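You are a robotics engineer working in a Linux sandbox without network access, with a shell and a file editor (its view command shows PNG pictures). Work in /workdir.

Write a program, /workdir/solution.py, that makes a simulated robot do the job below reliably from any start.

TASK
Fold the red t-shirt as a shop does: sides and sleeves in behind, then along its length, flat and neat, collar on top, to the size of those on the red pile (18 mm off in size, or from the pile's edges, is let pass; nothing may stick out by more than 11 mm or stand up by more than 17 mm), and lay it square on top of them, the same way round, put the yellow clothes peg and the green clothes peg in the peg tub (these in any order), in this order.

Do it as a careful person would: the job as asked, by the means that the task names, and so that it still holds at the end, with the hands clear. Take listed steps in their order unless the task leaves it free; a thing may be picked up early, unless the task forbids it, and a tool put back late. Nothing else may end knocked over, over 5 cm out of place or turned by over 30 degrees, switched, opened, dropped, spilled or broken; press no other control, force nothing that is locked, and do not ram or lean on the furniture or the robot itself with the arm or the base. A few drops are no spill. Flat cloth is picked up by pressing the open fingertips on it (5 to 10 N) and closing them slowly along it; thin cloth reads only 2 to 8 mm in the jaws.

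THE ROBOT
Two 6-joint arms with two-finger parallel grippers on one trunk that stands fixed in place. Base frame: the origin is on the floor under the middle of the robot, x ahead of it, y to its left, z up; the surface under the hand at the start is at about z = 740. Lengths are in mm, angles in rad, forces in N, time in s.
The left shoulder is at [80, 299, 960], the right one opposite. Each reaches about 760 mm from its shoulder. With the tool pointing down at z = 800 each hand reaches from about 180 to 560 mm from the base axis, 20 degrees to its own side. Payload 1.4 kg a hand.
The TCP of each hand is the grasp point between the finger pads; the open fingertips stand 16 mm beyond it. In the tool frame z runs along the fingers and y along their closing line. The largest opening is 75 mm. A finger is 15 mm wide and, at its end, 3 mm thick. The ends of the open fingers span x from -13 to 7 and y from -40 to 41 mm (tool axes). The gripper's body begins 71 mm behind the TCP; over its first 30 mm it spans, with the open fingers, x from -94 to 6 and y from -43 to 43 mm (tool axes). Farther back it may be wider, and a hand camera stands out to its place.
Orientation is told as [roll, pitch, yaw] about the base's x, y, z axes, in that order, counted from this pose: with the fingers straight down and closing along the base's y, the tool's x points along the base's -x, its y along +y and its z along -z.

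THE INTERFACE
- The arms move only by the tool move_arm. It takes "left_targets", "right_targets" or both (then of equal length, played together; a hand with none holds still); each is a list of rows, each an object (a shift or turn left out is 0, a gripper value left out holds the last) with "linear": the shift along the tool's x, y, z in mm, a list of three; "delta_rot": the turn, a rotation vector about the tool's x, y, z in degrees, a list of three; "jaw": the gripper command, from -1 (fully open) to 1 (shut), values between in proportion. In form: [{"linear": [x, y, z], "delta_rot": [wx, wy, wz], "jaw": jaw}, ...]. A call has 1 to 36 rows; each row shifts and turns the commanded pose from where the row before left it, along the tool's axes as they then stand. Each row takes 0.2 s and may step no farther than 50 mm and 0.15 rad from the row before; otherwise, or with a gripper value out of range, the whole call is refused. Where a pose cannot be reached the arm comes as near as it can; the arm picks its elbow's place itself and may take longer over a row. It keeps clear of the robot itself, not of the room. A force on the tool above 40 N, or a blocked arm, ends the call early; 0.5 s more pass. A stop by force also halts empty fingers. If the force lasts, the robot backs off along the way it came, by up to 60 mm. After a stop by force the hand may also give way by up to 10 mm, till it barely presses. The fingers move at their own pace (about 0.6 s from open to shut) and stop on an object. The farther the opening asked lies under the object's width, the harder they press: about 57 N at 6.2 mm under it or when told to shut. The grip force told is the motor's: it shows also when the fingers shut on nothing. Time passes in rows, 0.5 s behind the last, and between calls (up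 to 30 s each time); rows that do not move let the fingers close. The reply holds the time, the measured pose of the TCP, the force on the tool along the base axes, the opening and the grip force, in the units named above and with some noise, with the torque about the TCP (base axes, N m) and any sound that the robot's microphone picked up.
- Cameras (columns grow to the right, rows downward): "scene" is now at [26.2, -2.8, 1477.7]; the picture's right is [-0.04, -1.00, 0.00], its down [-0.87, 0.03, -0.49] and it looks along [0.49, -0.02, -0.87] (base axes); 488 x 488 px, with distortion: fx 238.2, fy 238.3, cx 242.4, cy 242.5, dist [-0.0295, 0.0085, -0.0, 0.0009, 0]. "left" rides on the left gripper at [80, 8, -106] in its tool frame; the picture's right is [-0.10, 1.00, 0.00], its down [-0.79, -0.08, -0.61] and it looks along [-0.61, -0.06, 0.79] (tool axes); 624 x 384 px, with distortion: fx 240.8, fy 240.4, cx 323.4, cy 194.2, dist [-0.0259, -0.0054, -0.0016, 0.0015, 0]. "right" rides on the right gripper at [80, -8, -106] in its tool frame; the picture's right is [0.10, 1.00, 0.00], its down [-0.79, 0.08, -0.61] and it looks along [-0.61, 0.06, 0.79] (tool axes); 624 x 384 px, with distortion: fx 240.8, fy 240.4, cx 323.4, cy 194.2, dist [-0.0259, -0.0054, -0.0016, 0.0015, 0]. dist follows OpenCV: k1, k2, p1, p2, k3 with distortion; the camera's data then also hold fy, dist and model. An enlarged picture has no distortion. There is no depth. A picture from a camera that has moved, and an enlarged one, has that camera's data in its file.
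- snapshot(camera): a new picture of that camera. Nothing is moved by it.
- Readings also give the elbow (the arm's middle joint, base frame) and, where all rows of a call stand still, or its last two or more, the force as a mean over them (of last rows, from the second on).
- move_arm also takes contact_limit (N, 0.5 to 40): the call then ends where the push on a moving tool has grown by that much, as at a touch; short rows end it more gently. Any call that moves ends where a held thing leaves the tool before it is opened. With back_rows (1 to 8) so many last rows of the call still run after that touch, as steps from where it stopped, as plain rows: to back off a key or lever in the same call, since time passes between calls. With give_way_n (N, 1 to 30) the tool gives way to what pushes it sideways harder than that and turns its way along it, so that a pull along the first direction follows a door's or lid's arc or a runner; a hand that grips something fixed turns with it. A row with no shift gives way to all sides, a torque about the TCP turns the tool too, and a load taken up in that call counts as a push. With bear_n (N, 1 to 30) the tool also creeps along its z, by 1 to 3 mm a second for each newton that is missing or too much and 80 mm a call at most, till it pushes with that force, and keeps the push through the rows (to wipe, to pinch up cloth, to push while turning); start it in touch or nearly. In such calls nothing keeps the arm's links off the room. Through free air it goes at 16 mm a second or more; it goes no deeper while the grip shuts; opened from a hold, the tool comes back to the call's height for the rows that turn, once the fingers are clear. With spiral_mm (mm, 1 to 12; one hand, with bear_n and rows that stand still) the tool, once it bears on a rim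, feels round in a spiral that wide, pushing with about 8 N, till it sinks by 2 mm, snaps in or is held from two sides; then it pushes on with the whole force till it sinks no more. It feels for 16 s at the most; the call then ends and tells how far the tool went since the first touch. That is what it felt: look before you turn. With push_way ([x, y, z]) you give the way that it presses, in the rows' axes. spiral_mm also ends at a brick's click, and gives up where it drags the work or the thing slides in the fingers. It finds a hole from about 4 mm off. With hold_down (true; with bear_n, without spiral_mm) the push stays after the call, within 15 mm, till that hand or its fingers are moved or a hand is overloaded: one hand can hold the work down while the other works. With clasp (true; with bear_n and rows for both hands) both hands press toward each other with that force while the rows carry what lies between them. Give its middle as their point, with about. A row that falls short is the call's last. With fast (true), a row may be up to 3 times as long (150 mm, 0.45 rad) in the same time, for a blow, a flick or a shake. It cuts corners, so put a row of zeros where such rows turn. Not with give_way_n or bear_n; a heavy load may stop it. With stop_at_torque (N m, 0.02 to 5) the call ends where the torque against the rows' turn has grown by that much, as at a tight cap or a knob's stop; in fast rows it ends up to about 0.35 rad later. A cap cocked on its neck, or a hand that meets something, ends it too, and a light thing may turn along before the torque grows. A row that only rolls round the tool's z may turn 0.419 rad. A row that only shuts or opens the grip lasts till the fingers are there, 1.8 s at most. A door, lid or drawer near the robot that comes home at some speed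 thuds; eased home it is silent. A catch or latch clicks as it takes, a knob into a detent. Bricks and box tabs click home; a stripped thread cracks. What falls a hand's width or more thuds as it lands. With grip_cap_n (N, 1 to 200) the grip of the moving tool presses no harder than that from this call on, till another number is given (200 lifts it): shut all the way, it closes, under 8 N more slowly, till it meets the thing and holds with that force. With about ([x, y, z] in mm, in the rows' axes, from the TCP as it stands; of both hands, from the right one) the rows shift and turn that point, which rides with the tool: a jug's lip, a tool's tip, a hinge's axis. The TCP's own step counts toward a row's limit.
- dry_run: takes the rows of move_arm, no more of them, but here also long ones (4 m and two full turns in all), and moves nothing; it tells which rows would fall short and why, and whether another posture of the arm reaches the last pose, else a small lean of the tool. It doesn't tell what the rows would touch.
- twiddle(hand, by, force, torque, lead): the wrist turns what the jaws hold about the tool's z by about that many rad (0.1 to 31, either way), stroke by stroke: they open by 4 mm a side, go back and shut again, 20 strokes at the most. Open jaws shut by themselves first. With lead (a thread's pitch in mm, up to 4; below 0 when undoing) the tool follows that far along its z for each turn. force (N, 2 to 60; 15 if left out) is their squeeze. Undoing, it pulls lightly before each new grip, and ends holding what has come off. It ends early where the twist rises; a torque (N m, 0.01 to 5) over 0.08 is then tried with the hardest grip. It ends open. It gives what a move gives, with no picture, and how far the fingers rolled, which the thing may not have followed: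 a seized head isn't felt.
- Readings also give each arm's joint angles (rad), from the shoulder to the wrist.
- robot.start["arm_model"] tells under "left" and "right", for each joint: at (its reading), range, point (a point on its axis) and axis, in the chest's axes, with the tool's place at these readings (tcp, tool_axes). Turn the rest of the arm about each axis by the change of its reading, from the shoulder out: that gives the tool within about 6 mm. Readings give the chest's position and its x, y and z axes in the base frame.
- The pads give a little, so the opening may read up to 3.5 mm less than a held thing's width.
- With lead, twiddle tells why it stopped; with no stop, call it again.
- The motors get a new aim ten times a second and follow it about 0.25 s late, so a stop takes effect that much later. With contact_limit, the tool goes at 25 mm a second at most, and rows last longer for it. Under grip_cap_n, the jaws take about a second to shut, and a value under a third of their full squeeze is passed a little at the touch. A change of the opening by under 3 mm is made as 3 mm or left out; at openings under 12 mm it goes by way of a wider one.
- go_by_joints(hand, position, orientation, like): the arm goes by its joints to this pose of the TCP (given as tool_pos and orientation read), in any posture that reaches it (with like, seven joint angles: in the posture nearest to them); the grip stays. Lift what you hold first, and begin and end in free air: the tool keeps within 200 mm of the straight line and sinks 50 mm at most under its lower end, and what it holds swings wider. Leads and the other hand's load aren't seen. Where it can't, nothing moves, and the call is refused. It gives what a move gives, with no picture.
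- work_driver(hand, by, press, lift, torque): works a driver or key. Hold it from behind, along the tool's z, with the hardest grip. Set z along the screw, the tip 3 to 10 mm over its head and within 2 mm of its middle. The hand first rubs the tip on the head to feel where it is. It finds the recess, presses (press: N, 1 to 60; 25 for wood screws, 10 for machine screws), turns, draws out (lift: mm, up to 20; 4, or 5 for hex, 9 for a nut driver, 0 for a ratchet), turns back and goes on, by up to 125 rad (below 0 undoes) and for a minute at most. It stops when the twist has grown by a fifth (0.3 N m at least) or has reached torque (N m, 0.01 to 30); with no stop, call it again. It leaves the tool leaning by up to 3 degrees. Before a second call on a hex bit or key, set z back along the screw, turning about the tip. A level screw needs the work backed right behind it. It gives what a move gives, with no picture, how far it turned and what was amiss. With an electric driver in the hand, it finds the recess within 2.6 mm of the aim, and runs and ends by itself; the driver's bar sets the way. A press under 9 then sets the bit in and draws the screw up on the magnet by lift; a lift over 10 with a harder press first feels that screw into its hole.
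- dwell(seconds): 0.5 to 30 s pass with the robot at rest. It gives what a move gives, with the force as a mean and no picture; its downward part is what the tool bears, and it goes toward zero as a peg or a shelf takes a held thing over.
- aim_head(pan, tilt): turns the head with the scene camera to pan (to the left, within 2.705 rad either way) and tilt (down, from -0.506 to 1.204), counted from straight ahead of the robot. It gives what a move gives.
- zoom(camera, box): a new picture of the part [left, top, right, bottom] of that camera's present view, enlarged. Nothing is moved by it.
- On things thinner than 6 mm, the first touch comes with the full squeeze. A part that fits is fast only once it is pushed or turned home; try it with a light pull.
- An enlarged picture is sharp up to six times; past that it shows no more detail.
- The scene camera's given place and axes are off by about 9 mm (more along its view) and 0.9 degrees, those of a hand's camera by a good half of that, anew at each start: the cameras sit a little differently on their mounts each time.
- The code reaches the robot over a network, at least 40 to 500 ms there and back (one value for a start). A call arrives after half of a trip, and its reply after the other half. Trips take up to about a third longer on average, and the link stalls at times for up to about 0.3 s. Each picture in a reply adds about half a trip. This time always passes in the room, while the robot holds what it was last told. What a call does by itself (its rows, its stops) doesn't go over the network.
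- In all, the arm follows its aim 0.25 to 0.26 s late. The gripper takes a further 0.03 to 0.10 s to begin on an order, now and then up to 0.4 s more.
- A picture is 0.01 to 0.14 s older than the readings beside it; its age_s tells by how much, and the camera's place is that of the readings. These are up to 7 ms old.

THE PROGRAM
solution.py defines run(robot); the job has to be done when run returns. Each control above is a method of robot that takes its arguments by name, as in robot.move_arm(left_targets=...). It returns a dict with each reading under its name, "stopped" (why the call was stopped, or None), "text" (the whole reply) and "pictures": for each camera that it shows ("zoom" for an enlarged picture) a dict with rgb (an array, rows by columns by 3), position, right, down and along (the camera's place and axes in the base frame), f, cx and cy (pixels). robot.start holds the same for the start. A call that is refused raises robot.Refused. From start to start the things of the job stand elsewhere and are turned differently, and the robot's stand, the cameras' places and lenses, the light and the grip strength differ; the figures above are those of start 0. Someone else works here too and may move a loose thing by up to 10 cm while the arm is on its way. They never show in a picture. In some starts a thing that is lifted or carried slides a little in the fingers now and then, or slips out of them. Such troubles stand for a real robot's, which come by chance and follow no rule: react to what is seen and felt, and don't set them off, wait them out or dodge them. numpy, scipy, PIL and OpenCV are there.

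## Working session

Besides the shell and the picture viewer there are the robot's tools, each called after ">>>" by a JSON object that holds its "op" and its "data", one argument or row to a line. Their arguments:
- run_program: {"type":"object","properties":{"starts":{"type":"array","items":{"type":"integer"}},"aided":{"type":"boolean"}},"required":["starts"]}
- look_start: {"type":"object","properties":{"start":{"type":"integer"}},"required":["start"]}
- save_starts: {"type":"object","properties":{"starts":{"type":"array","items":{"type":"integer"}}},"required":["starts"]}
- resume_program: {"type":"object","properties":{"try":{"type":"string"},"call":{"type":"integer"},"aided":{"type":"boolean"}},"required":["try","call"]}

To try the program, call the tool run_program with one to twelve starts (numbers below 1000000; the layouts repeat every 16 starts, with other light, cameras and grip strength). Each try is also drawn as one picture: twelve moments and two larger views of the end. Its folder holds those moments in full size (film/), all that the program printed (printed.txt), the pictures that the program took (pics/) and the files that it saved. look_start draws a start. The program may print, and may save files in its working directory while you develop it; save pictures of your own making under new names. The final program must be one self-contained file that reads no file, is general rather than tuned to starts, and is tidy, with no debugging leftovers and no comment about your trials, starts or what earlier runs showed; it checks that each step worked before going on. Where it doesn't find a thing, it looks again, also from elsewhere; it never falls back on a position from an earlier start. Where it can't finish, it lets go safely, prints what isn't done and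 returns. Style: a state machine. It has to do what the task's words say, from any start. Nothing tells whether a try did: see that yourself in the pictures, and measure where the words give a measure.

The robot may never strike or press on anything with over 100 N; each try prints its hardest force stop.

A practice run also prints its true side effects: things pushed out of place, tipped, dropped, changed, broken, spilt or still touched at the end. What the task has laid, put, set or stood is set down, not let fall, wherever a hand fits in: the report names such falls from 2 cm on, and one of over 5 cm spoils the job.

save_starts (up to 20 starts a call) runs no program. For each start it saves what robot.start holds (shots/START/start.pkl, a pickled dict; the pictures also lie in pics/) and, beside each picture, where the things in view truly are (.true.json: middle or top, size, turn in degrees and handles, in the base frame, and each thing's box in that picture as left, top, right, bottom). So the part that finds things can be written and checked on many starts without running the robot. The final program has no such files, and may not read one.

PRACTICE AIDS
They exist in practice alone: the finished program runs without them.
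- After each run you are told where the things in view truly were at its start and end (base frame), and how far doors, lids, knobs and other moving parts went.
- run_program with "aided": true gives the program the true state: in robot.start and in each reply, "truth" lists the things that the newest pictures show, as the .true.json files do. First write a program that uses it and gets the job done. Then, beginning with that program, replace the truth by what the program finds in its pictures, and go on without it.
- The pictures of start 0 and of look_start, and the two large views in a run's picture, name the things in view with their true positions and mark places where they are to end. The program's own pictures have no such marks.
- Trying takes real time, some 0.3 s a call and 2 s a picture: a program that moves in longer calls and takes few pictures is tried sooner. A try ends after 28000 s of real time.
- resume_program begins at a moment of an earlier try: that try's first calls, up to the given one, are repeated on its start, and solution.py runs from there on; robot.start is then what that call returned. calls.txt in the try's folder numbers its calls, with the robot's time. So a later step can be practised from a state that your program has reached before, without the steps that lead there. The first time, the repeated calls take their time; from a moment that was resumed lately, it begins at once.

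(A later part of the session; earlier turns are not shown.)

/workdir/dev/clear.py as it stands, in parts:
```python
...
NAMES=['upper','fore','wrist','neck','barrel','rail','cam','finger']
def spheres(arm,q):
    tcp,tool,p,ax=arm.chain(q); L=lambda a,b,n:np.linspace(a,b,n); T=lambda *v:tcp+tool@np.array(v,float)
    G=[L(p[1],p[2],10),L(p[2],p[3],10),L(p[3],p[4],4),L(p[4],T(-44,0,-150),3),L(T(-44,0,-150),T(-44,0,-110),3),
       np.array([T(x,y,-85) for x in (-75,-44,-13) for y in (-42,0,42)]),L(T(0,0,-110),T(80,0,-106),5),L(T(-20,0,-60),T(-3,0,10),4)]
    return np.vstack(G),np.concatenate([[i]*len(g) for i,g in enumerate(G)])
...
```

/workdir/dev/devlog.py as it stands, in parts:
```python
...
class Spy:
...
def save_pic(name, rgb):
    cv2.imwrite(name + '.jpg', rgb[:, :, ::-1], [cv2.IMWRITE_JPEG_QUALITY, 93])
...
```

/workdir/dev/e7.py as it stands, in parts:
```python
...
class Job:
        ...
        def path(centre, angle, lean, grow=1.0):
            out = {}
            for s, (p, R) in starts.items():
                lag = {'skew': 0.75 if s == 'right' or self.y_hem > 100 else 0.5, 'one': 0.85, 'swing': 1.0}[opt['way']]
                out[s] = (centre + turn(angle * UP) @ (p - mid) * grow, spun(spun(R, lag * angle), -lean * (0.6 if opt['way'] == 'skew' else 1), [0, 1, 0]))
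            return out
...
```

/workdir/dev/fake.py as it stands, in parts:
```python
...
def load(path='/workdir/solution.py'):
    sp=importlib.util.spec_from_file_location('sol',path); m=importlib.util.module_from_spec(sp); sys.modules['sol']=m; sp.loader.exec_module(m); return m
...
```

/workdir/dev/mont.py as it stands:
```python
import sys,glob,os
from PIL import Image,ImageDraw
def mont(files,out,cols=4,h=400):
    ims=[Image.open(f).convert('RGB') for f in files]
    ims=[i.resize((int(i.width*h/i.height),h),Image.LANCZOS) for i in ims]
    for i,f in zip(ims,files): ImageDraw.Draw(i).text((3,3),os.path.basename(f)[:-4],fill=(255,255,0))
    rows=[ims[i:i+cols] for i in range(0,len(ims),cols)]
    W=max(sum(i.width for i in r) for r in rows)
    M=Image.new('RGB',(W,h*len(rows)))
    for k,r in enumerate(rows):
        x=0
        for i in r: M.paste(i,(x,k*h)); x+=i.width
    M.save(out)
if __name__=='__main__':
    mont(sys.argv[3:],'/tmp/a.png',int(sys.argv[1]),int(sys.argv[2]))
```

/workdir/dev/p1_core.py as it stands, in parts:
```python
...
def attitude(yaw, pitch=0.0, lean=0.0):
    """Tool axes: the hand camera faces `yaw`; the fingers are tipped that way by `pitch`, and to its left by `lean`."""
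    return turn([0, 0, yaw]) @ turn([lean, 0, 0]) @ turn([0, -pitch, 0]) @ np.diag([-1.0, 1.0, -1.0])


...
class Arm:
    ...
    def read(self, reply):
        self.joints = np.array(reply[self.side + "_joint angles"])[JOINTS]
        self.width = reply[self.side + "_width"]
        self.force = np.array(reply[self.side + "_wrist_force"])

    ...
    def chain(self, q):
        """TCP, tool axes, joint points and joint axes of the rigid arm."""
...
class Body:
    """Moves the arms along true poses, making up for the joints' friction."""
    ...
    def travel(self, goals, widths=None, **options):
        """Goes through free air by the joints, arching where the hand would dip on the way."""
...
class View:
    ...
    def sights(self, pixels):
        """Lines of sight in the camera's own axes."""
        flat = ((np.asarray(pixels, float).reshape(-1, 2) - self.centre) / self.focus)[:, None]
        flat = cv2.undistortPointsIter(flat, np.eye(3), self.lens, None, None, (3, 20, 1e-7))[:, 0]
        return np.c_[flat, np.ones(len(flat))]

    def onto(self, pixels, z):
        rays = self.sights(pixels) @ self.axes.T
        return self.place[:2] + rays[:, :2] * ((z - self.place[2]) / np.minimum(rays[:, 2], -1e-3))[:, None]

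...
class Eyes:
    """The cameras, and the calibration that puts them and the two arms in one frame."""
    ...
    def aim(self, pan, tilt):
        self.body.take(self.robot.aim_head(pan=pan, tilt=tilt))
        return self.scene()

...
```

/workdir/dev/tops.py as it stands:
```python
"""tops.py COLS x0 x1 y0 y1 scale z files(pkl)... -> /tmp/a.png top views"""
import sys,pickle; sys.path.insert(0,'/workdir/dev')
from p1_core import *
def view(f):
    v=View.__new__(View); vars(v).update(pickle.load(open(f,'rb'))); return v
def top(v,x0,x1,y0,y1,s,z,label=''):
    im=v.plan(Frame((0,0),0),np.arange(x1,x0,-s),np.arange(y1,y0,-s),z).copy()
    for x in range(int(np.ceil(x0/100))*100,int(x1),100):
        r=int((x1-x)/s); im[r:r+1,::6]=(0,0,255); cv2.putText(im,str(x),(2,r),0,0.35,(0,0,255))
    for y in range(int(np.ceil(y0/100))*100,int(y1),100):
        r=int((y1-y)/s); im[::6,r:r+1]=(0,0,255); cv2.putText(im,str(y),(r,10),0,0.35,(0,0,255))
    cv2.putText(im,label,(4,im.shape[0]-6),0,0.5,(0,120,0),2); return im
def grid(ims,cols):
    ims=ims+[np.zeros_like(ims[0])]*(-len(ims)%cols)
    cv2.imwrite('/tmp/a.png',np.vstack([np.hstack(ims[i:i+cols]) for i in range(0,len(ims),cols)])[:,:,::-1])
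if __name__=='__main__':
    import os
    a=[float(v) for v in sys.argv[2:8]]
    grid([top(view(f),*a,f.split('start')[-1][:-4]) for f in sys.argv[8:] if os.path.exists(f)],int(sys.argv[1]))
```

View /tmp/a.png

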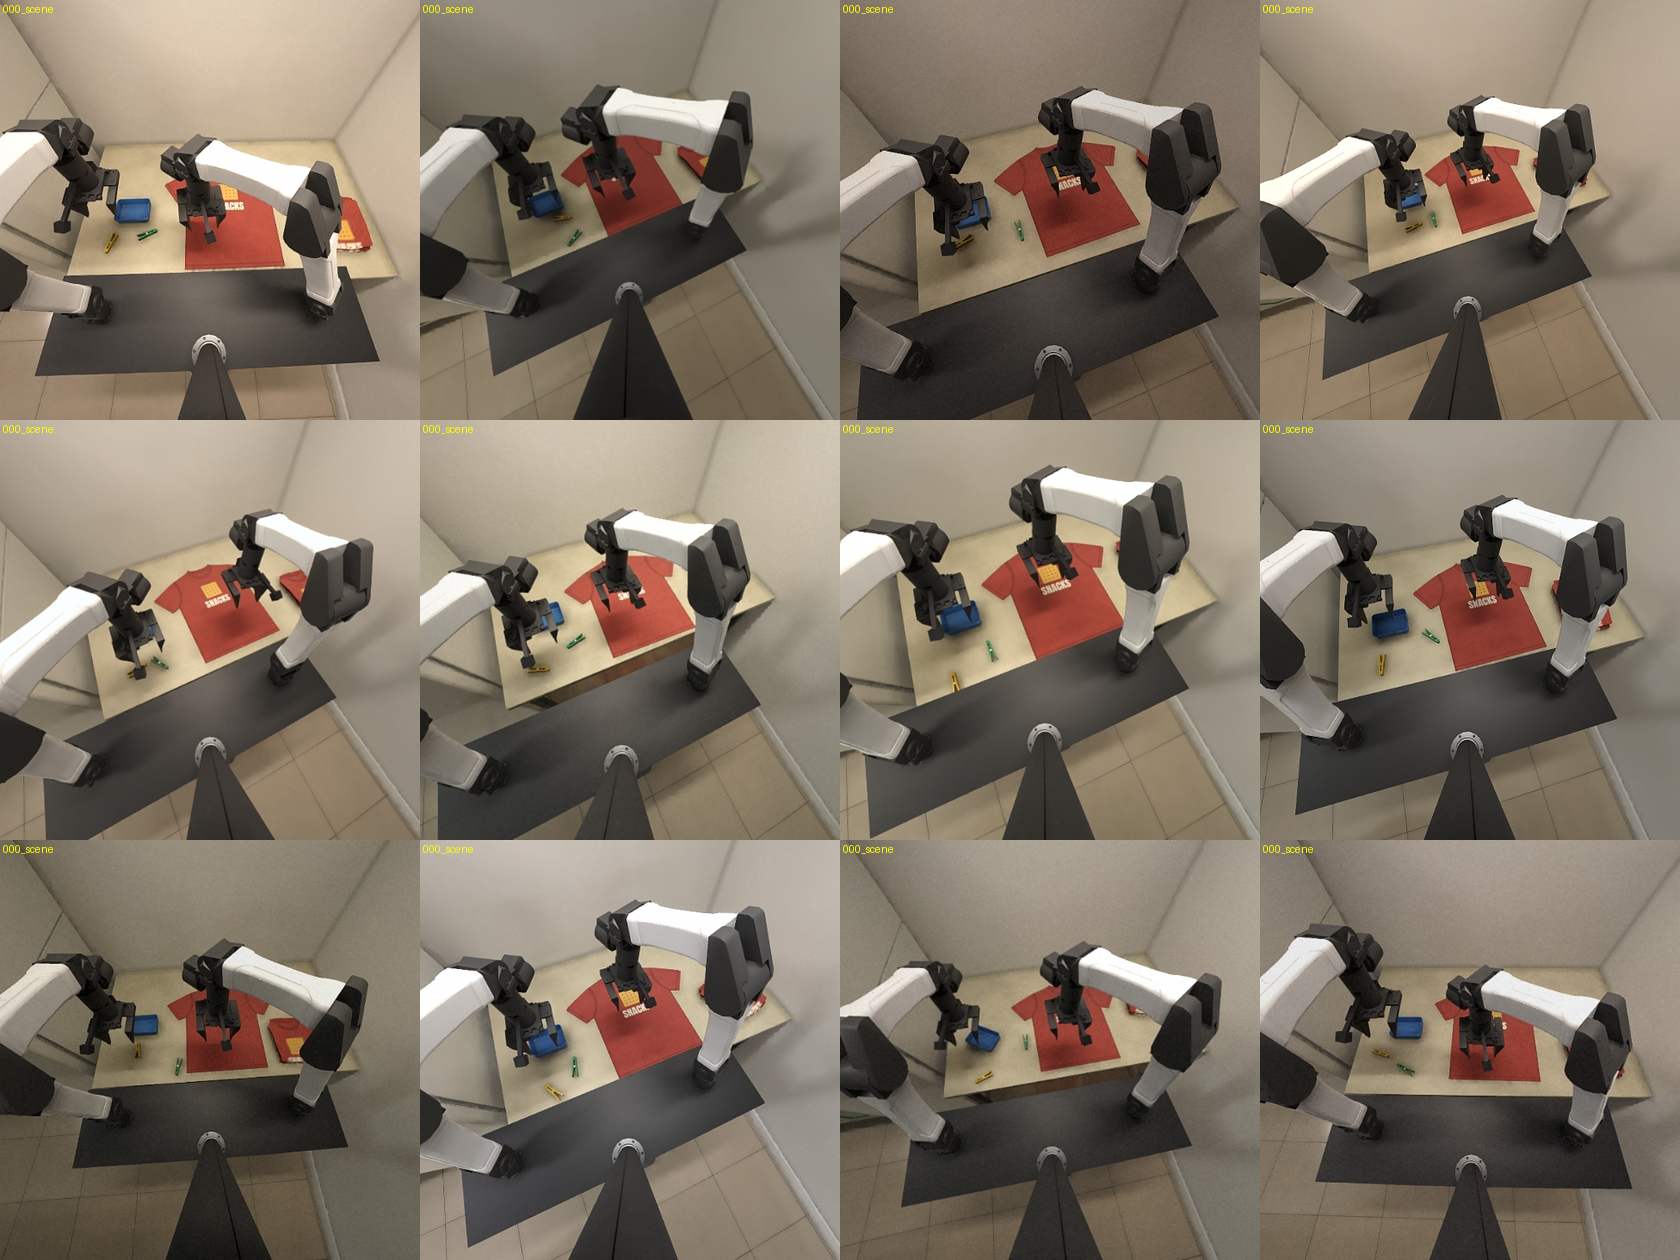

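```bash
cd /workdir && cat dev/e9.py dev/t_probe.py; python3 dev/clear.py 2>&1 | tail -70
```

```text
import re
def run(robot):
    lay = layout_of(robot); body = Body(robot); A = body.arms
    body.travel({"left": (np.array([330., 260, 930]), attitude(-0.3)), "right": (np.array([330., -330, 930]), attitude(0.3))})
    rng = np.random.default_rng(lay); out = []
    def probe(paths, kind):
        Q = {s: [A[s].solve(p) for p in paths[s]] for s in paths}
        n = min(next((i for i, q in enumerate(Q[s]) if q is None), len(Q[s])) for s in Q)
        if n < 10: return
        T = {}
        for s in Q:
            poses = [A[s].command] + [A[s].chain(q)[:2] for q in Q[s][:n]]
            T[s + '_targets'] = [step_row(a, b) for a, b in zip(poses, poses[1:])]
        try: text = robot.dry_run(**T)['text']
        except robot.Refused: return
        out.append((kind, {s: np.array(Q[s][:n]) for s in Q}, text))
    while len(out) < 260:
        c = np.array([rng.uniform(280, 560), rng.uniform(-300, 50), rng.choice([745, 790, 880, 1020])])
        if rng.random() < 0.75:
            a = rng.choice([0, rng.uniform(0, np.pi / 2), np.pi / 2]); d = at(heading(a), 0)
            R = {"left": attitude(rng.uniform(-1.7, 0.3) + a * rng.random(), rng.uniform(-0.1, 0.7), rng.uniform(-0.5, 0.5)),
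                 "right": attitude(rng.uniform(-1.2, 1.8), rng.uniform(-0.3, 0.6), rng.uniform(-0.5, 0.5))}
            probe({s: [(c + k * (d * (88 - 3 * max(0, i - 20)) + [0, 7 * max(0, 20 - i), 0]), R[s]) for i in range(36)] for s, k in (("left", 1), ("right", -1))}, 'pair')
        else:
            s = rng.choice(SIDES); y = rng.uniform(-250, 420) if s == 'left' else rng.uniform(-720, 150)
            R = attitude(A[s].outward(np.array([250, y])) + rng.uniform(-1.8, 1.8), rng.uniform(-0.3, 0.6), rng.uniform(-0.7, 0.7))
            if s == 'left' and y < -100 or s == 'right' and y > 100: continue
            probe({s: [(np.array([380 - 7 * i, y, c[2]]), R) for i in range(36)]}, 'body')
    pickle.dump((robot.start, {s: A[s].aim for s in SIDES}, out), open('probe.pkl', 'wb'))
import sys,pickle,re; sys.path.insert(0,'/workdir/dev')
from p1_core import *
from collections import Counter
np.set_printoptions(precision=1,suppress=True,linewidth=200)
D=[]
for s in (0,1,9,15):
    st,aim,out=pickle.load(open(f'runs/021_start{s}/probe.pkl','rb'))
    A={h:Arm(h,st) for h in SIDES}
    for kind,Q,text in out:
        first=None
        for l in text.split('\n'):
            m=re.search(r'(\w+) hand would fall short.*\(row (\d+): ([^;]*);',l)
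            if m and (first is None or int(m[2])<first[0]): first=(int(m[2]),m[3],m[1])
        D.append((A,kind,Q,first,text))
if __name__=='__main__':
    print(Counter((k,f[1] if f else None,(f[0]==1) if f else None) for A,k,Q,f,t in D))
    print([t for A,k,Q,f,t in D if f and f[0]>1][:3])
    A=D[0][0]; print(A['left'].points,A['left'].axes,A['left'].zero,A['left'].limits)
 [  13    1  154   63  859  223   16  810]
 [  16    3  162 -169  862  247 -203  762]
 [  45    2  167  214  891  198  253  807]
 [  67    4  211  179  913  210  314  896]
 [  98    1  224 -210  944  149 -251  897]
 [  73    1  123 -257  919  212 -291  898]
 [  46    0  144  206  907  179  127  806]
 [ 108    2   66 -382  954  146 -389  899]
 [  51    2  224  -31  870  183   35  811]
 [  39    2  158  312  885  204  351  808]
 [  66    1  126 -300  912  220 -279  899]
 [  98    4  173 -416  944  167 -290  898]
 [  71    1   94 -378  917  178 -423  900]
 [ 100    0   82  398  961  170  322  897]
 [ 105    2  195  161  951  139  220  897]
 [  59    4  216 -465  905  236 -332  895]
 [  90    0  210  213  951  177  330  897]
 [  32    1  162  415  878  203  363  807]
 [  68    2  134  323  914  227  297  900]
 [  29    0  110  248  890  182  322  806]
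 [  93    0   68  473  954  141  378  897]
 [  33    2  206   29  878  208  -41  810]
 [ 110    0   48 -432  971  154 -397  899]
 [  46    4  172  164  892  200  266  807]
 [  25    1  198  -82  834  222  -19  763]
 [  26    2  161  242  872  218  196  808]
 [  26    0  136  -11  887  212   65  809]
 [  23    0  119 -288  884  196 -212  807]
 [  89    2  103 -272  935  188 -241  900]
 [  84    4  257  182  922  208  305  897]
 [  13    1  157  193  859  201  122  808]
 [  41    1  184  -14  887  202   41  808]
 [  24    0  129  305  885  202  225  808]
 [  39    3  158   19  885  223  -72  810]
 [  45    0  181 -252  906  188 -166  805]
 [ 102    0  187 -399  963  183 -284  898]
 [  36    1  206  -49  882  194 -112  809]
 [  31    1  162  -91  877  196 -151  808]
 [  98    1  102 -266  944  188 -267  899]
 [  62    4   75 -490  908  182 -407  895]
 [  93    2  110  283  939  194  311  900]
 [  76    1  176  126  922  151   35  897]
 [  18    1  191 -199  844  180 -288  805]
 [  15    0  153 -152  876  190 -258  805]
 [  38    1  162 -354  884  197 -403  808]
 [  38    0  142   66  899  195  147  808]
 [ 100    2  203 -302  946  190 -218  897]
 [  34    1  177  -82  880  219  -29  810]
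 [  16    1  179 -391  862  163 -470  807]
 [ 199    4   16  -15 1045  139   42 1037]
 [  88    4   91 -501  934  160 -390  897]
 [  44    2  187  108  890  203   60  806]
 [  79    0  137 -355  940  197 -467  900]
 [  18    0  109  -54  879  215  -14  810]
 [  17    0  205 -432  859  200 -312  804]
 [ 113    2  218  202  959  173  264  898]
 [  46    3  148  -24  892  224  -99  809]
 [  75    2  149  210  921  234  250  897]
 [  37    2  210   52  860  215  -31  809]
 [  94    1  220  249  940  183  169  898]
 [  79    4  235  216  925  205  345  897]
 [  20    4  162  194  866  228  250  762]
 [  92    0  145  305  953  266  292  900]
 [  17    1  154 -233  863  207 -293  807]
 [  86    1   70 -229  932  158 -200  899]
 [  82    0   64 -209  943  185 -241  899]
 [  82    2  145 -400  928  160 -310  895]
 [  24    0  127 -295  885  220 -351  809]]
free though inside [-731 -727 -681 -675 -649 -624 -614 -609 -598 -597 -568 -543 -503 -472]
hit y [-501. -499. -496. -490.  443.  473.  538.]
```

```bash
cd /workdir && cat > dev/clear2.py <<'E'
import sys; sys.path.insert(0,'/workdir/dev')
from clear import *
def bodygap(arm,q,P,which=False):
    a,i=spheres(arm,q); k=i>=2; a,i=a[k],i[k]
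    rad=np.r_[0,0,P[:6]][i]
    tcp,tool,p,ax=arm.chain(q)
    d=np.maximum(np.c_[a[:,0]-P[6],np.abs(a[:,1])-500,a[:,2]-P[7]],0); plate=np.linalg.norm(d,axis=1)-rad
    col=np.linalg.norm(a-np.c_[np.tile(arm.base+[P[10],0],(len(a),1)),np.clip(a[:,2],800,960)],axis=1)-rad-P[8]
    seg=p[2]-p[1]; t=np.clip((a-p[1])@seg/(seg@seg),0,1); up=np.linalg.norm(a-p[1]-t[:,None]*seg,axis=1)-rad-P[9]; up[i<3]=999
    M=np.c_[plate,col,up]; k=np.unravel_index(M.argmin(),M.shape)
    return (M.min(),NAMES[i[k[0]]],('plate','col','upper')[k[1]]) if which else M.min()
P0=np.array([47,43,30,20,20,15,165,838,60,45,0.])
if __name__=='__main__':
    from t_probe import *
    H=[];F=[]
    for A,k,Q,f,t in D:
        if k=='body':
            s=list(Q)[0]
            if f and f[0]==1: continue
            if f: H.append((A[s],Q[s][f[0]-1],f[1]))
            else: F.append((A[s],Q[s][-1]))
    print(Counter(h[2] for h in H),len(F))
    r=least_squares(lambda r:np.r_[[bodygap(h[0],h[1],r)+5 for h in H],[min(0,bodygap(*h,r)) for h in F],(r-P0)/5],P0,loss='soft_l1',f_scale=5).x; print(r)
    G=[bodygap(h[0],h[1],r,True) for h in H]; print(np.percentile([g[0] for g in G],[0,5,25,50,75,95,100])); print(Counter(g[1:] for g in G))
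    for g,h in zip(G,H):
        if abs(g[0]+5)>18: tcp,tool=h[0].chain(h[1])[:2]; print(round(g[0]),g[1:],h[0].side,tcp,tool[:,2]*10,tool[:,0]*10,h[1],h[2])
    print(np.sort([bodygap(*h,r) for h in F]))
E
python3 dev/clear2.py
```

```text
Counter({"the arm would meet the robot's body": 224}) 135
[ 22.1   5.6   4.6   4.6   4.8   3.4 208.5 888.6  60.   57.9   0. ]
[-16.3  -5.   -4.8  -4.8  -4.6  -1.5  90.5]
Counter({('cam', 'plate'): 107, ('rail', 'plate'): 53, ('finger', 'plate'): 36, ('cam', 'upper'): 15, ('rail', 'upper'): 10, ('wrist', 'plate'): 1, ('barrel', 'plate'): 1, ('neck', 'plate'): 1})
91 ('cam', 'upper') left [ 138.6   42.1 1036.7] [ 6.2 -1.3 -7.7] [3.4 9.3 1.2] [ 1.7  0.   1.8  1.3  2.3 -0.3] the arm would meet the robot's body
[ -4.8  -4.8  -4.8  -4.8  -4.8  -4.8  -4.8  -4.8  -4.8  -4.8  -4.6  -4.6  -4.6  -4.6  -4.6  -4.6  -3.9  -3.4  -3.4  -3.4  -3.4  -3.4  -3.4  -3.4  -3.4  -3.4  -3.3  -2.8  -2.8  -2.8  -2.7  -2.6  -2.5
  -2.3  -2.1  -2.   -2.   -2.   -1.8  -1.8  -1.7  -1.7  -1.7  -1.4  -1.3  -1.   -0.9  -0.9  -0.8  -0.7  -0.5  -0.5  -0.5  -0.3   0.    0.1   0.3   0.4   0.5   0.9   1.2   2.1   2.2   2.3   8.    8.5
   9.8  13.   15.2  15.4  15.9  16.5  19.   24.   24.   24.7  27.3  27.4  27.5  27.5  27.5  31.6  34.3  36.6  38.1  39.2  43.3  46.6  46.8  49.7  52.4  56.   59.5  59.7  60.6  61.8  65.3  66.9  69.7
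  77.2  77.9  78.5  80.6  83.4  91.6  96.4  96.5  99.2  99.4 100.3 106.8 107.3 108.6 110.4 111.4 113.7 119.  119.1 121.5 122.1 125.4 125.5 129.2 139.8 140.6 140.7 141.4 141.5 141.5 142.1 142.6 143.
 143.7 160.7 198.6]
```

```bash
cd /workdir && python3 - <<'E'
s=open('dev/clear2.py').read()
s=s.replace("d=np.maximum(np.c_[a[:,0]-P[6],np.abs(a[:,1])-500,a[:,2]-P[7]],0); plate=np.linalg.norm(d,axis=1)-rad","e=np.c_[a[:,0]-P[6],np.abs(a[:,1])-P[11],a[:,2]-P[7]]; plate=np.linalg.norm(np.maximum(e,0),axis=1)+np.minimum(e.max(1),0)-rad")
s=s.replace("60,45,0.])","60,45,0.,490])")
open('dev/clear2.py','w').write(s)
E
python3 dev/clear2.py
```

```text
Counter({"the arm would meet the robot's body": 224}) 135
[ 55.6  17.   17.    0.9   1.2  13.6 184.3 876.2  70.2  62.3  -0.7 419.7]
[-41.6 -19.4 -11.3  -4.3   0.5   7.3  89.8]
Counter({('cam', 'plate'): 68, ('finger', 'plate'): 62, ('rail', 'plate'): 59, ('cam', 'upper'): 16, ('rail', 'upper'): 9, ('cam', 'col'): 6, ('barrel', 'upper'): 2, ('wrist', 'plate'): 1, ('wrist', 'col'): 1})
-42 ('finger', 'plate') left [155.9 197.2 761.4] [-2.4 -0.9 -9.7] [-9.7  0.2  2.4] [0.5 0.3 2.6 0.4 1.4 0.4] the arm would meet the robot's body
-27 ('finger', 'plate') left [168.  152.3 804.2] [-0.5 -6.  -8. ] [-9.9 -0.8  1.2] [0.3 0.  2.8 0.1 0.9 0.4] the arm would meet the robot's body
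-27 ('finger', 'plate') right [169.3 -21.1 763.2] [-1.6  3.6 -9.2] [-9.7 -2.3  0.7] [0.9 0.5 2.3 0.1 1.2 0.7] the arm would meet the robot's body
-27 ('finger', 'plate') right [169.6  91.6 811. ] [-1.9  4.  -9. ] [-9.6  1.2  2.6] [1.  0.6 2.  0.3 1.2 1.3] the arm would meet the robot's body
17 ('rail', 'plate') right [223.5 -71.6 809.6] [-0.9 -0.7 -9.9] [ 1.2 -9.9  0.6] [ 1.   0.5  2.   0.8  1.5 -0.7] the arm would meet the robot's body
-27 ('finger', 'plate') right [ 169.9 -138.1  761.3] [-2.1  2.6 -9.4] [-9.6  1.5  2.5] [0.5 0.4 2.6 0.3 1.2 0.7] the arm would meet the robot's body
18 ('finger', 'plate') right [218.9 -29.4 809.6] [-1.8  3.3 -9.3] [ 3.2 -8.7 -3.7] [ 1.   0.3  2.2  0.5  1.2 -0.9] the arm would meet the robot's body
13 ('rail', 'plate') right [ 163.4 -469.7  807.1] [-2.2 -2.5 -9.4] [-9.7  1.4  1.9] [-0.6  0.2  2.5  0.5  1.9 -0.5] the arm would meet the robot's body
90 ('cam', 'upper') left [ 138.6   42.1 1036.7] [ 6.2 -1.3 -7.7] [3.4 9.3 1.2] [ 1.7  0.   1.8  1.3  2.3 -0.3] the arm would meet the robot's body
15 ('cam', 'upper') right [ 196.6 -466.6  899.9] [ 3.4 -4.8 -8.1] [-3.   7.6 -5.7] [-0.9 -0.6  2.7  0.5  1.6  0.2] the arm would meet the robot's body
22 ('rail', 'plate') right [224.4 -98.7 809.2] [-1.4 -0.6 -9.9] [ 3.1 -9.5  0.1] [ 1.   0.4  2.1  0.8  1.5 -0.9] the arm would meet the robot's body
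-25 ('rail', 'plate') right [245.7 -39.2 806.6] [ 6.3  1.6 -7.6] [-0.6 -9.6 -2.6] [ 1.3  0.3  2.4 -0.   2.2 -0.3] the arm would meet the robot's body
[-15.9 -10.7  -4.4  -2.9  -2.8  -2.4  -2.1  -1.9  -1.9  -1.8  -1.6  -1.6  -1.1  -0.7  -0.6  -0.5  -0.5  -0.3  -0.1   0.2   0.2   0.2   0.3   0.4   0.4   0.5   0.6   0.7   0.8   1.1   1.2   1.3   1.4
   1.4   1.5   1.6   1.6   1.7   2.1   2.2   2.5   2.5   2.6   3.    3.3   4.3   4.3   4.3   4.5   6.2  10.4  10.6  14.5  15.1  20.2  21.6  21.8  22.8  23.2  23.2  24.8  26.7  26.8  31.   33.4  33.6
  34.5  35.3  35.8  38.4  42.5  44.1  46.   47.2  47.7  48.4  51.6  54.9  55.2  58.7  59.8  61.   64.5  66.7  68.5  70.9  72.4  72.5  72.6  76.4  79.1  79.9  87.3  92.4  94.7  96.8  97.4  98.4  98.6
 102.3 103.  103.9 106.  109.8 110.7 111.3 113.1 116.5 118.3 120.8 121.2 121.5 124.8 131.7 141.9 142.8 142.8 143.5 143.6 144.3 145.2 145.8 151.3 151.9 158.5 162.7 167.1 167.3 175.5 179.6 198.8 202.9
 203.3 204.  227. ]
```

```bash
cd /workdir && python3 - <<'E'
import json,glob,pickle
for s in range(16):
    T={}
    for f in glob.glob(f'shots/{s}/pics/*.true.json'):
        for t in json.load(open(f))['things']: T[t['name']]=t
    st=pickle.load(open(f'shots/{s}/start.pkl','rb'))
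    print(s,[(n[:6],[round(v) for v in T[n]['centre'][:2]],T[n]['yaw']) for n in ('green clothes peg','yellow clothes peg','peg tub') if n in T],[round(v) for v in st['left_tool_pos']])
print(json.dumps(T,indent=0)[:2500].replace('\n',' '))
E
cat dev/layouts.py | head -30
```

```text
0 [('green ', [339, 225], -67.0), ('yellow', [304, 363], 162.0), ('peg tu', [435, 290], -90.0)] [302, 291, 995]
1 [('green ', [238, 128], 124.0), ('yellow', [345, 145], -109.0), ('peg tu', [435, 190], -90.0)] [306, 128, 978]
2 [('green ', [364, -13], -179.0), ('yellow', [382, 193], 110.0), ('peg tu', [485, 140], -90.0)] [312, 114, 951]
3 [('green ', [342, 43], -178.0), ('yellow', [335, 137], -81.0), ('peg tu', [485, 140], -90.0)] [320, 85, 952]
4 [('green ', [310, 54], -146.0), ('yellow', [322, 144], -77.0), ('peg tu', [485, 90], -90.0)] [264, 63, 975]
5 [('green ', [391, 12], 108.0), ('yellow', [337, 168], -113.0), ('peg tu', [535, 90], -90.0)] [317, 97, 950]
6 [('green ', [281, 74], 4.0), ('yellow', [217, 217], -1.0), ('peg tu', [435, 140], -90.0)] [317, 112, 951]
7 [('green ', [350, 44], -141.0), ('yellow', [282, 242], 173.0), ('peg tu', [435, 190], -90.0)] [357, 167, 950]
8 [('green ', [265, 125], 168.0), ('yellow', [362, 314], 3.0), ('peg tu', [485, 290], -90.0)] [288, 273, 984]
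9 [('green ', [264, 244], 26.0), ('yellow', [219, 344], -113.0), ('peg tu', [435, 290], -90.0)] [258, 302, 1022]
10 [('green ', [301, 75], -15.0), ('yellow', [241, 176], 33.0), ('peg tu', [435, 140], -90.0)] [311, 115, 951]
11 [('green ', [269, 12], 141.0), ('yellow', [349, 176], -128.0), ('peg tu', [485, 140], -90.0)] [316, 99, 952]
12 [('green ', [440, 34], 178.0), ('yellow', [299, 234], 112.0), ('peg tu', [486, 226], 57.0)] [365, 223, 951]
13 [('green ', [379, 36], -4.0), ('yellow', [330, 168], -107.0), ('peg tu', [485, 140], -90.0)] [314, 120, 951]
14 [('green ', [373, 141], -29.0), ('yellow', [323, 427], -7.0), ('peg tu', [435, 290], -90.0)] [283, 276, 950]
15 [('green ', [297, 273], 60.0), ('yellow', [366, 388], -112.0), ('peg tu', [485, 290], -90.0)] [301, 257, 1023]
{ "red t-shirt": { "name": "red t-shirt", "centre": [ 515.0, -94.0, 742.0 ], "corners": [ [ 637.0, -371.0, 742.0 ], [ 647.0, 178.0, 742.0 ], [ 259.0, 93.0, 742.0 ], [ 252.0, -272.0, 743.0 ] ], "top_z": 748.0, "own_corners": [ [ 259.0, 93.0, 742.0 ], [ 252.0, -272.0, 743.0 ], [ 637.0, -371.0, 742.0 ], [ 647.0, 178.0, 742.0 ] ], "lies_open": 1.0, "neck": [ 739.0, -98.0, 742.0 ], "box": [ 5, 56, 307, 265 ] }, "yellow clothes peg": { "name": "yellow clothes peg", "centre": [ 366.0, 388.0, 748.0 ], "size": [ 80.0, 23.0, 16.0 ], "yaw": -112.0, "tilt": 0, "foot_top_z": [ 740.0, 756.0 ], "box": [ 387, 102, 437, 129 ] }, "tub": { "name": "tub", "top": [ 485.0, 290.0, 744.0 ], "size": [ 123.0, 88.0 ], "yaw": -90.0 }, "green clothes peg": { "name": "green clothes peg", "centre": [ 297.0, 273.0, 748.0 ], "size": [ 80.0, 23.0, 16.0 ], "yaw": 60.0, "tilt": 0, "foot_top_z": [ 740.0, 756.0 ], "box": [ 308, 53, 361, 90 ] }, "peg tub": { "name": "peg tub", "centre": [ 485.0, 290.0, 760.0 ], "size": [ 135.0, 100.0, 40.0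 ], "yaw": -90.0, "tilt": 0, "foot_top_z": [ 740.0, 780.0 ], "box": [ 312, 156, 389, 211 ] } }
import json,glob,numpy as np,cv2
PILE={0:(363,-525,-1),1:(358,-585,5),2:(455,-680,0),4:(370,-723,-2),5:(457,-684,-20),6:(436,-666,1),7:(347,-588,-12),8:(361,-420,2),9:(362,-474,13),12:(593,-609,-12),14:(362,-510,6),15:(383,-491,4)}
def things(s):
    T={}
    for f in glob.glob(f'/workdir/shots/{s}/pics/*.true.json'):
        for t in json.load(open(f))['things']: T.setdefault(t['name'],t)
    return T
if __name__=='__main__':
    ims=[]
    for s in range(16):
        T=things(s); im=np.full((300,440,3),255,np.uint8)
        P=lambda p:np.int32(np.c_[(520-np.asarray(p)[:,1])/3.3,(950-np.asarray(p)[:,0])/3.3])
        def box(c,size,yaw,col):
            a=np.radians(yaw); R=np.array([[np.cos(a),np.sin(a)],[-np.sin(a),np.cos(a)]])
            cv2.polylines(im,[P(np.array([[1,1],[1,-1],[-1,-1],[-1,1]])*np.array(size[:2])/2@R+c[:2])],True,col,1)
        for y in range(-800,501,100): cv2.line(im,tuple(P([[0,y]])[0].tolist()),tuple(P([[950,y]])[0].tolist()),(235,235,235) if y else (170,170,170))
        for x in range(0,901,100): cv2.line(im,tuple(P([[x,-900]])[0].tolist()),tuple(P([[x,520]])[0].tolist()),(235,235,235))
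        box(np.array([80,0]),[170,800],0,(0,0,0))
        c=np.array(T['red t-shirt']['own_corners'])[:,:2]; cv2.polylines(im,[P(np.vstack([c[:3],[T['red t-shirt']['neck'][:2]],c[3:]]))],True,(0,0,255))
        o=[]
        for n,col in (('yellow clothes peg',(0,160,200)),('green clothes peg',(0,160,0)),('peg tub',(255,0,0))):
            if n in T: t=T[n]; box(np.array(t['centre']),t['size'],t['yaw'],col); o.append((t['centre'][:2],t['yaw']))
            else: o.append(None)
        pl=[t for n,t in T.items() if 'folded' in n]
        if s in PILE: box(np.array(PILE[s]),[244,215],PILE[s][2],(0,0,160))
        print(s,c[:2].mean(0),o,[(t['centre'],t.get('size')) for t in pl][:1])
        cv2.putText(im,str(s),(5,20),0,0.6,(0,0,0)); ims.append(im)
    cv2.imwrite('/tmp/a.png',np.vstack([np.hstack(ims[i:i+4]) for i in range(0,16,4)]))
```

```bash
cd /workdir && python3 dev/mont.py 3 640 shots/{4,5,0}/pics/*scene.png; ls runs/019_start4 runs/019_start4/pics | head -80
```

```text
runs/019_start4:
calls.txt
film
film.png
log.txt
pics
printed.txt
solution.py
state_setup.pkl
state_take_up.pkl
trouble.jpg

runs/019_start4/pics:
000_left.json
000_left.png
000_right.json
000_right.png
000_scene.json
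000_scene.png
004_scene.json
004_scene.png
005_zoom.json
005_zoom.png
008_right.json
008_right.png
012_right.json
012_right.png
015_right.json
015_right.png
019_right.json
019_right.png
022_right.json
022_right.png
026_right.json
026_right.png
029_right.json
029_right.png
032_right.json
032_right.png
036_right.json
036_right.png
039_right.json
039_right.png
042_right.json
042_right.png
046_right.json
046_right.png
052_left.json
052_left.png
056_left.json
056_left.png
059_left.json
059_left.png
063_left.json
063_left.png
066_left.json
066_left.png
069_left.json
069_left.png
073_left.json
073_left.png
076_left.json
076_left.png
079_left.json
079_left.png
083_left.json
083_left.png
086_left.json
086_left.png
090_left.json
090_left.png
093_scene.json
093_scene.png
097_scene.json
097_scene.png
```

View /tmp/a.png

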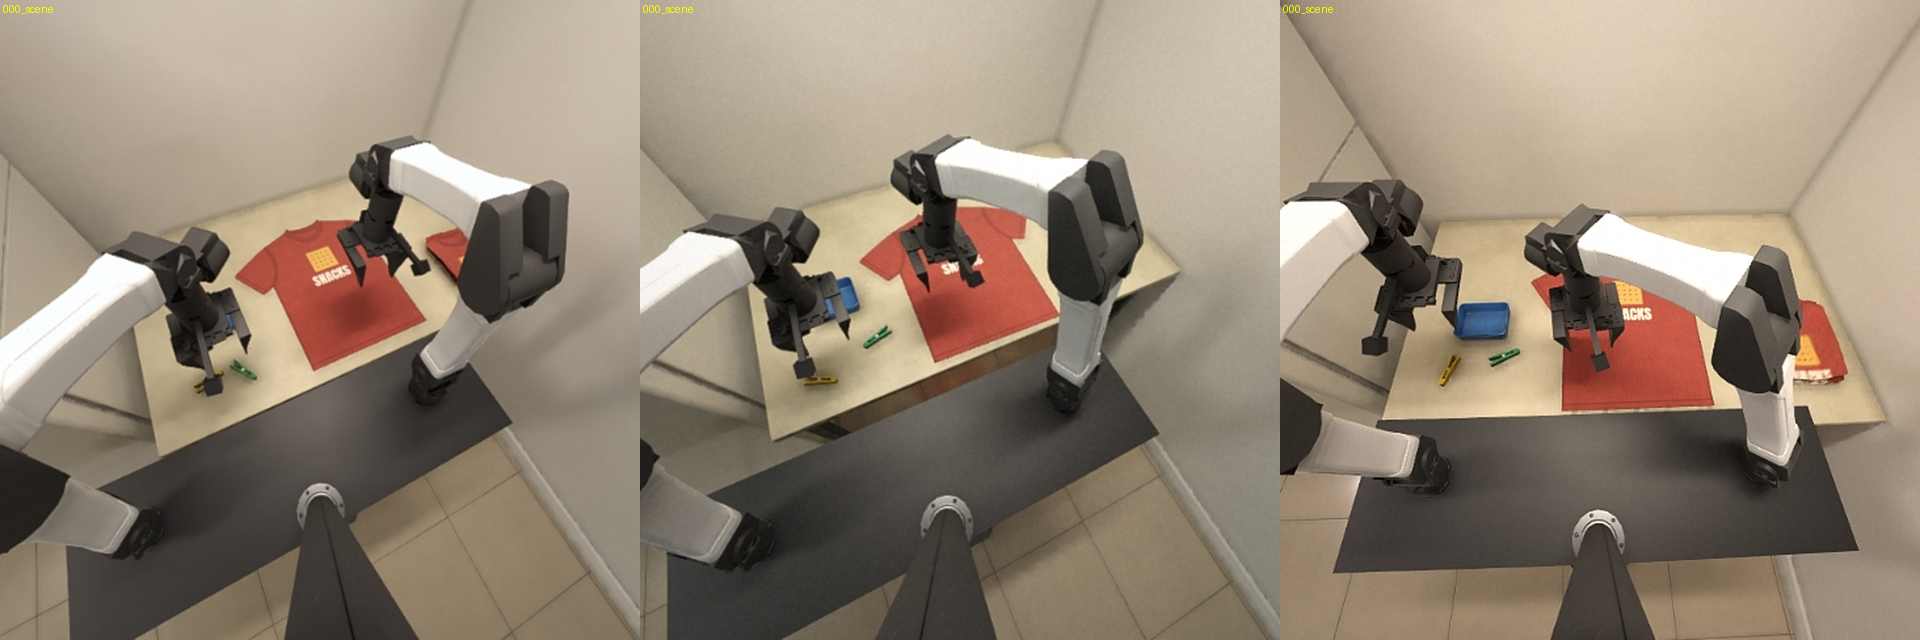

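```bash
cd /workdir && cat > dev/e10.py <<'E'
def run(robot):
    robot = Spy(robot); body = Body(robot); eyes = Eyes(body)
    body.travel({"left": (np.array([330., 0, 930]), attitude(-0.8)), "right": (np.array([230., -540, 930]), attitude(-0.9))})
    for k, (pan, tilt) in enumerate([(0.8, 0.7), (0.7, 0.1), (-0.9, 0.8)]):
        v = eyes.aim(pan, tilt); save_pic(f'h{k}', v.rgb); pickle.dump(vars(v), open(f'h{k}.pkl', 'wb'))
E
cat dev/p1_core.py dev/p2_cloth.py dev/devlog.py dev/e10.py > solution.py
```

```text
(no output)
```

>>> {"op": "run_program", "data": {
  "starts": [4,5,0],
  "aided": true
}}

```text
start 4: the program ran to its end; ended at 9 s after 8 calls; force stops 0; side effects: none; picture: runs/022_start4/film.png
truly, at the start (base frame, mm): red t-shirt middle [494.0, -295.0, 742.0], its own corners (two of the hem, then the upper outer ends) [[234.0, -113.0, 742.0], [234.0, -477.0, 743.0], [621.0, -569.0, 743.0], [621.0, -21.0, 743.0]], the middle of its top edge [718.0, -295.0, 742.0], 100% lying open; yellow clothes peg middle [322.0, 144.0, 748.0], turned -77.0 degrees; tub top [485.0, 90.0, 744.0], turned -90.0 degrees; green clothes peg middle [310.0, 54.0, 748.0], turned -146.0 degrees; peg tub middle [485.0, 90.0, 760.0], turned -90.0 degrees
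truly, at the end (base frame, mm): red t-shirt middle [494.0, -295.0, 742.0], its own corners (two of the hem, then the upper outer ends) [[234.0, -113.0, 742.0], [234.0, -477.0, 743.0], [621.0, -569.0, 743.0], [621.0, -21.0, 743.0]], the middle of its top edge [718.0, -295.0, 742.0], 100% lying open; yellow clothes peg middle [322.0, 144.0, 748.0], turned -77.0 degrees; tub top [485.0, 90.0, 744.0], turned -90.0 degrees; green clothes peg middle [310.0, 54.0, 748.0], turned -146.0 degrees; peg tub middle [485.0, 90.0, 760.0], turned -90.0 degrees; folded red t-shirt middle [370.0, -723.0, 771.0], turned -92.0 degrees; folded red t-shirt middle [367.0, -733.0, 750.0], turned -95.0 degrees

start 5: the program ran to its end; ended at 10 s after 8 calls; force stops 0; side effects: none; picture: runs/022_start5/film.png
truly, at the start (base frame, mm): red t-shirt middle [524.0, -289.0, 742.0], its own corners (two of the hem, then the upper outer ends) [[270.0, -99.0, 742.0], [259.0, -464.0, 743.0], [642.0, -567.0, 743.0], [659.0, -19.0, 742.0]], the middle of its top edge [748.0, -296.0, 742.0], 100% lying open; yellow clothes peg middle [337.0, 168.0, 748.0], turned -113.0 degrees; tub top [535.0, 90.0, 744.0], turned -90.0 degrees; green clothes peg middle [391.0, 12.0, 748.0], turned 108.0 degrees; peg tub middle [535.0, 90.0, 760.0], turned -90.0 degrees
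truly, at the end (base frame, mm): red t-shirt middle [524.0, -289.0, 742.0], its own corners (two of the hem, then the upper outer ends) [[270.0, -99.0, 742.0], [259.0, -464.0, 743.0], [642.0, -567.0, 743.0], [659.0, -19.0, 742.0]], the middle of its top edge [748.0, -296.0, 742.0], 100% lying open; yellow clothes peg middle [337.0, 168.0, 748.0], turned -113.0 degrees; tub top [535.0, 90.0, 744.0], turned -90.0 degrees; green clothes peg middle [391.0, 12.0, 748.0], turned 108.0 degrees; peg tub middle [535.0, 90.0, 760.0], turned -90.0 degrees; folded red t-shirt middle [457.0, -684.0, 771.0], turned -110.0 degrees; folded red t-shirt middle [452.0, -689.0, 750.0], turned -113.0 degrees

start 0: the program ran to its end; ended at 10 s after 8 calls; force stops 0; side effects: none; picture: runs/022_start0/film.png
truly, at the start (base frame, mm): red t-shirt middle [457.0, -104.0, 742.0], its own corners (two of the hem, then the upper outer ends) [[197.0, 78.0, 742.0], [197.0, -286.0, 743.0], [584.0, -378.0, 742.0], [584.0, 170.0, 742.0]], the middle of its top edge [681.0, -104.0, 742.0], 100% lying open; yellow clothes peg middle [304.0, 363.0, 748.0], turned 162.0 degrees; tub top [435.0, 290.0, 744.0], turned -90.0 degrees; green clothes peg middle [339.0, 225.0, 748.0], turned -67.0 degrees; peg tub middle [435.0, 290.0, 760.0], turned -90.0 degrees
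truly, at the end (base frame, mm): red t-shirt middle [457.0, -104.0, 742.0], its own corners (two of the hem, then the upper outer ends) [[197.0, 78.0, 742.0], [197.0, -286.0, 743.0], [584.0, -378.0, 742.0], [584.0, 170.0, 742.0]], the middle of its top edge [681.0, -104.0, 742.0], 100% lying open; yellow clothes peg middle [304.0, 363.0, 748.0], turned 162.0 degrees; tub top [435.0, 290.0, 744.0], turned -90.0 degrees; green clothes peg middle [339.0, 225.0, 748.0], turned -67.0 degrees; folded red t-shirt middle [363.0, -525.0, 771.0], turned -91.0 degrees; folded red t-shirt middle [360.0, -534.0, 750.0], turned -93.0 degrees; peg tub middle [435.0, 290.0, 760.0], turned -90.0 degrees
```

```bash
cd /workdir && python3 dev/mont.py 3 488 runs/022_start{4,5,0}/h{0,1,2}.jpg
```

```text
(no output)
```

View /tmp/a.png

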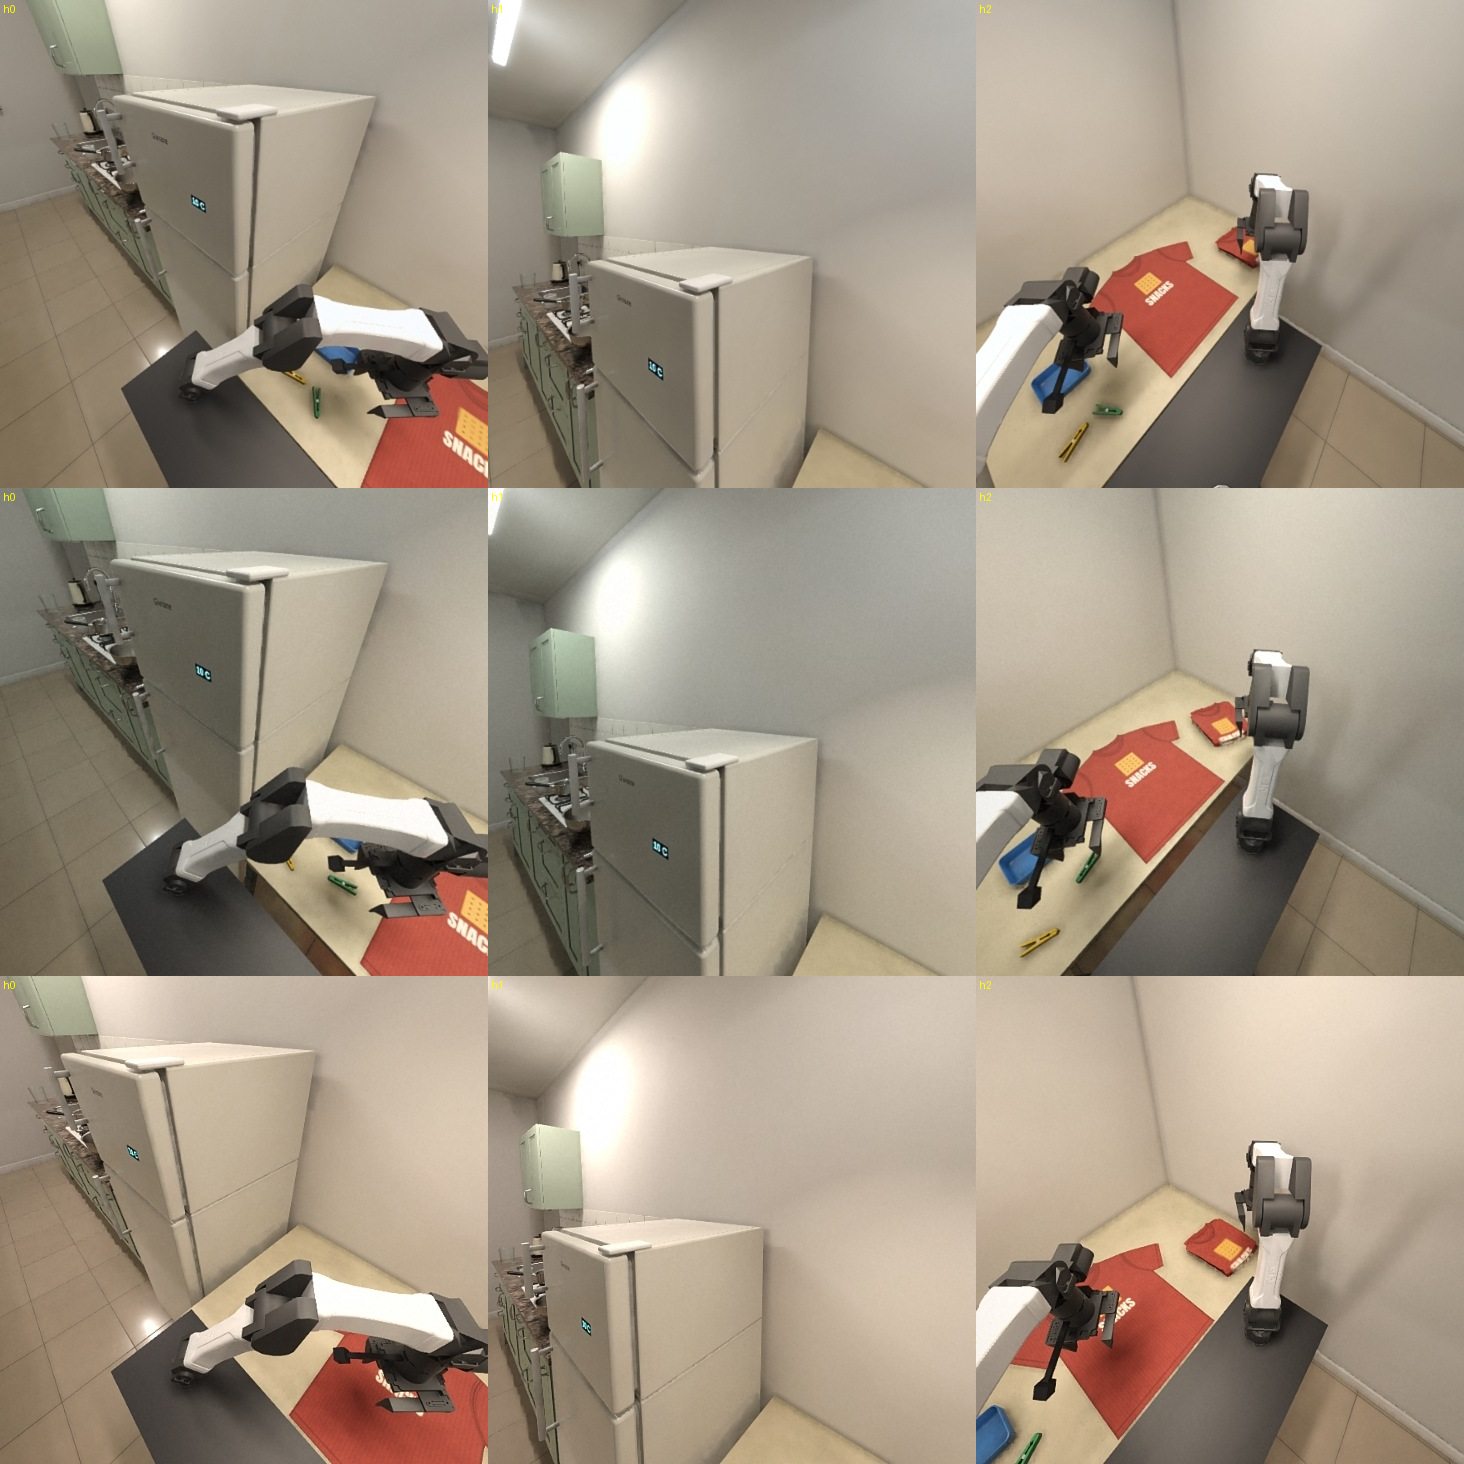

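```bash
cd /workdir && python3 - <<'E'
import sys; sys.path.insert(0,'dev')
from tops import *
np.set_printoptions(precision=0,suppress=True)
for s,back,front,corner in ((4,(376,97),(250,122),(333,265)),(5,(387,564-488),(258,584-488),(338,745-488)),(0,(314,1051-976),(155,1072-976),(298,1224-976))):
    v=view(f'runs/022_start{s}/h0.pkl'); c=v.onto([corner],740)[0]
    r=v.sights([back])@v.axes.T; r=r[0]; p=v.place+r*(c[0]-10-v.place[0])/r[0]
    print(s,'table corner',c,'fridge back top',p,'front top',v.onto([front],p[2]))
E
```

```text
4 table corner [852. 300.] fridge back top [ 842.  347. 1421.] front top [[329. 368.]]
5 table corner [905. 331.] fridge back top [ 895.  367. 1443.] front top [[356. 376.]]
0 table corner [822. 502.] fridge back top [ 812.  559. 1435.] front top [[258. 545.]]
```

```bash
cd /workdir && python3 dev/mont.py 3 330 runs/019_start{0,1,3,6,9,10,15,16,22,25,31}/a1right.jpg; grep -H "^upper\|^hem width\|^shoulder width" runs/019_start*/log.txt | sed 's/runs.019_//;s/.log.txt//'
```

```text
start0:hem width 3.8
start0:upper [583.9 -14.9] [531.8  27. ] 10.442255943677962 1.0
start0:shoulder width 3.4
start1:hem width 3.1
start1:upper [612.7 -71.8] [565.5 -43.1] 7.076550518154022 0.8271604938271605
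start1:shoulder width 3.1
start10:hem width 2.7
start10:upper [ 631.5 -121.7] [ 562.8 -115.8] 9.644033047179493 0.7654320987654321
start10:shoulder width 4.2
start15:hem width 3.0
start15:upper [575.    5.2] [510.2  75.6] 19.057128416408396 0.9135802469135802
start15:shoulder width 3.0
start16:hem width 3.6
start16:upper [587.3 -20. ] [542.5  28.5] 9.792196292948208 1.0
start16:shoulder width 3.0
start22:hem width 3.2
start22:upper [ 636.3 -142.6] [ 629.5 -141.3] -5.551175579876196 0.9012345679012346
start22:shoulder width 3.2
start25:hem width 4.0
start25:upper [554.9  34.6] [503.    5.1] -0.6968203379335843 0.5185185185185185
start25:shoulder width 2.0
start3:hem width 3.0
start3:upper [ 632.3 -136.2] [592.5 -97.3] 0.5965840589654747 0.9629629629629629
start3:shoulder width 3.0
start31:hem width 2.9
start31:upper [570.4   9. ] [510.1  75.3] 22.776684486823214 0.8765432098765432
start31:shoulder width 3.3
start6:hem width 2.7
start6:upper [ 637.1 -141. ] [ 625.6 -140. ] -4.958279088880126 0.9259259259259259
start6:shoulder width 4.9
start9:hem width 2.7
start9:upper [553.9  35.8] [486.7  83.3] 40.09362305441298 0.691358024691358
start9:shoulder width 2.6
```

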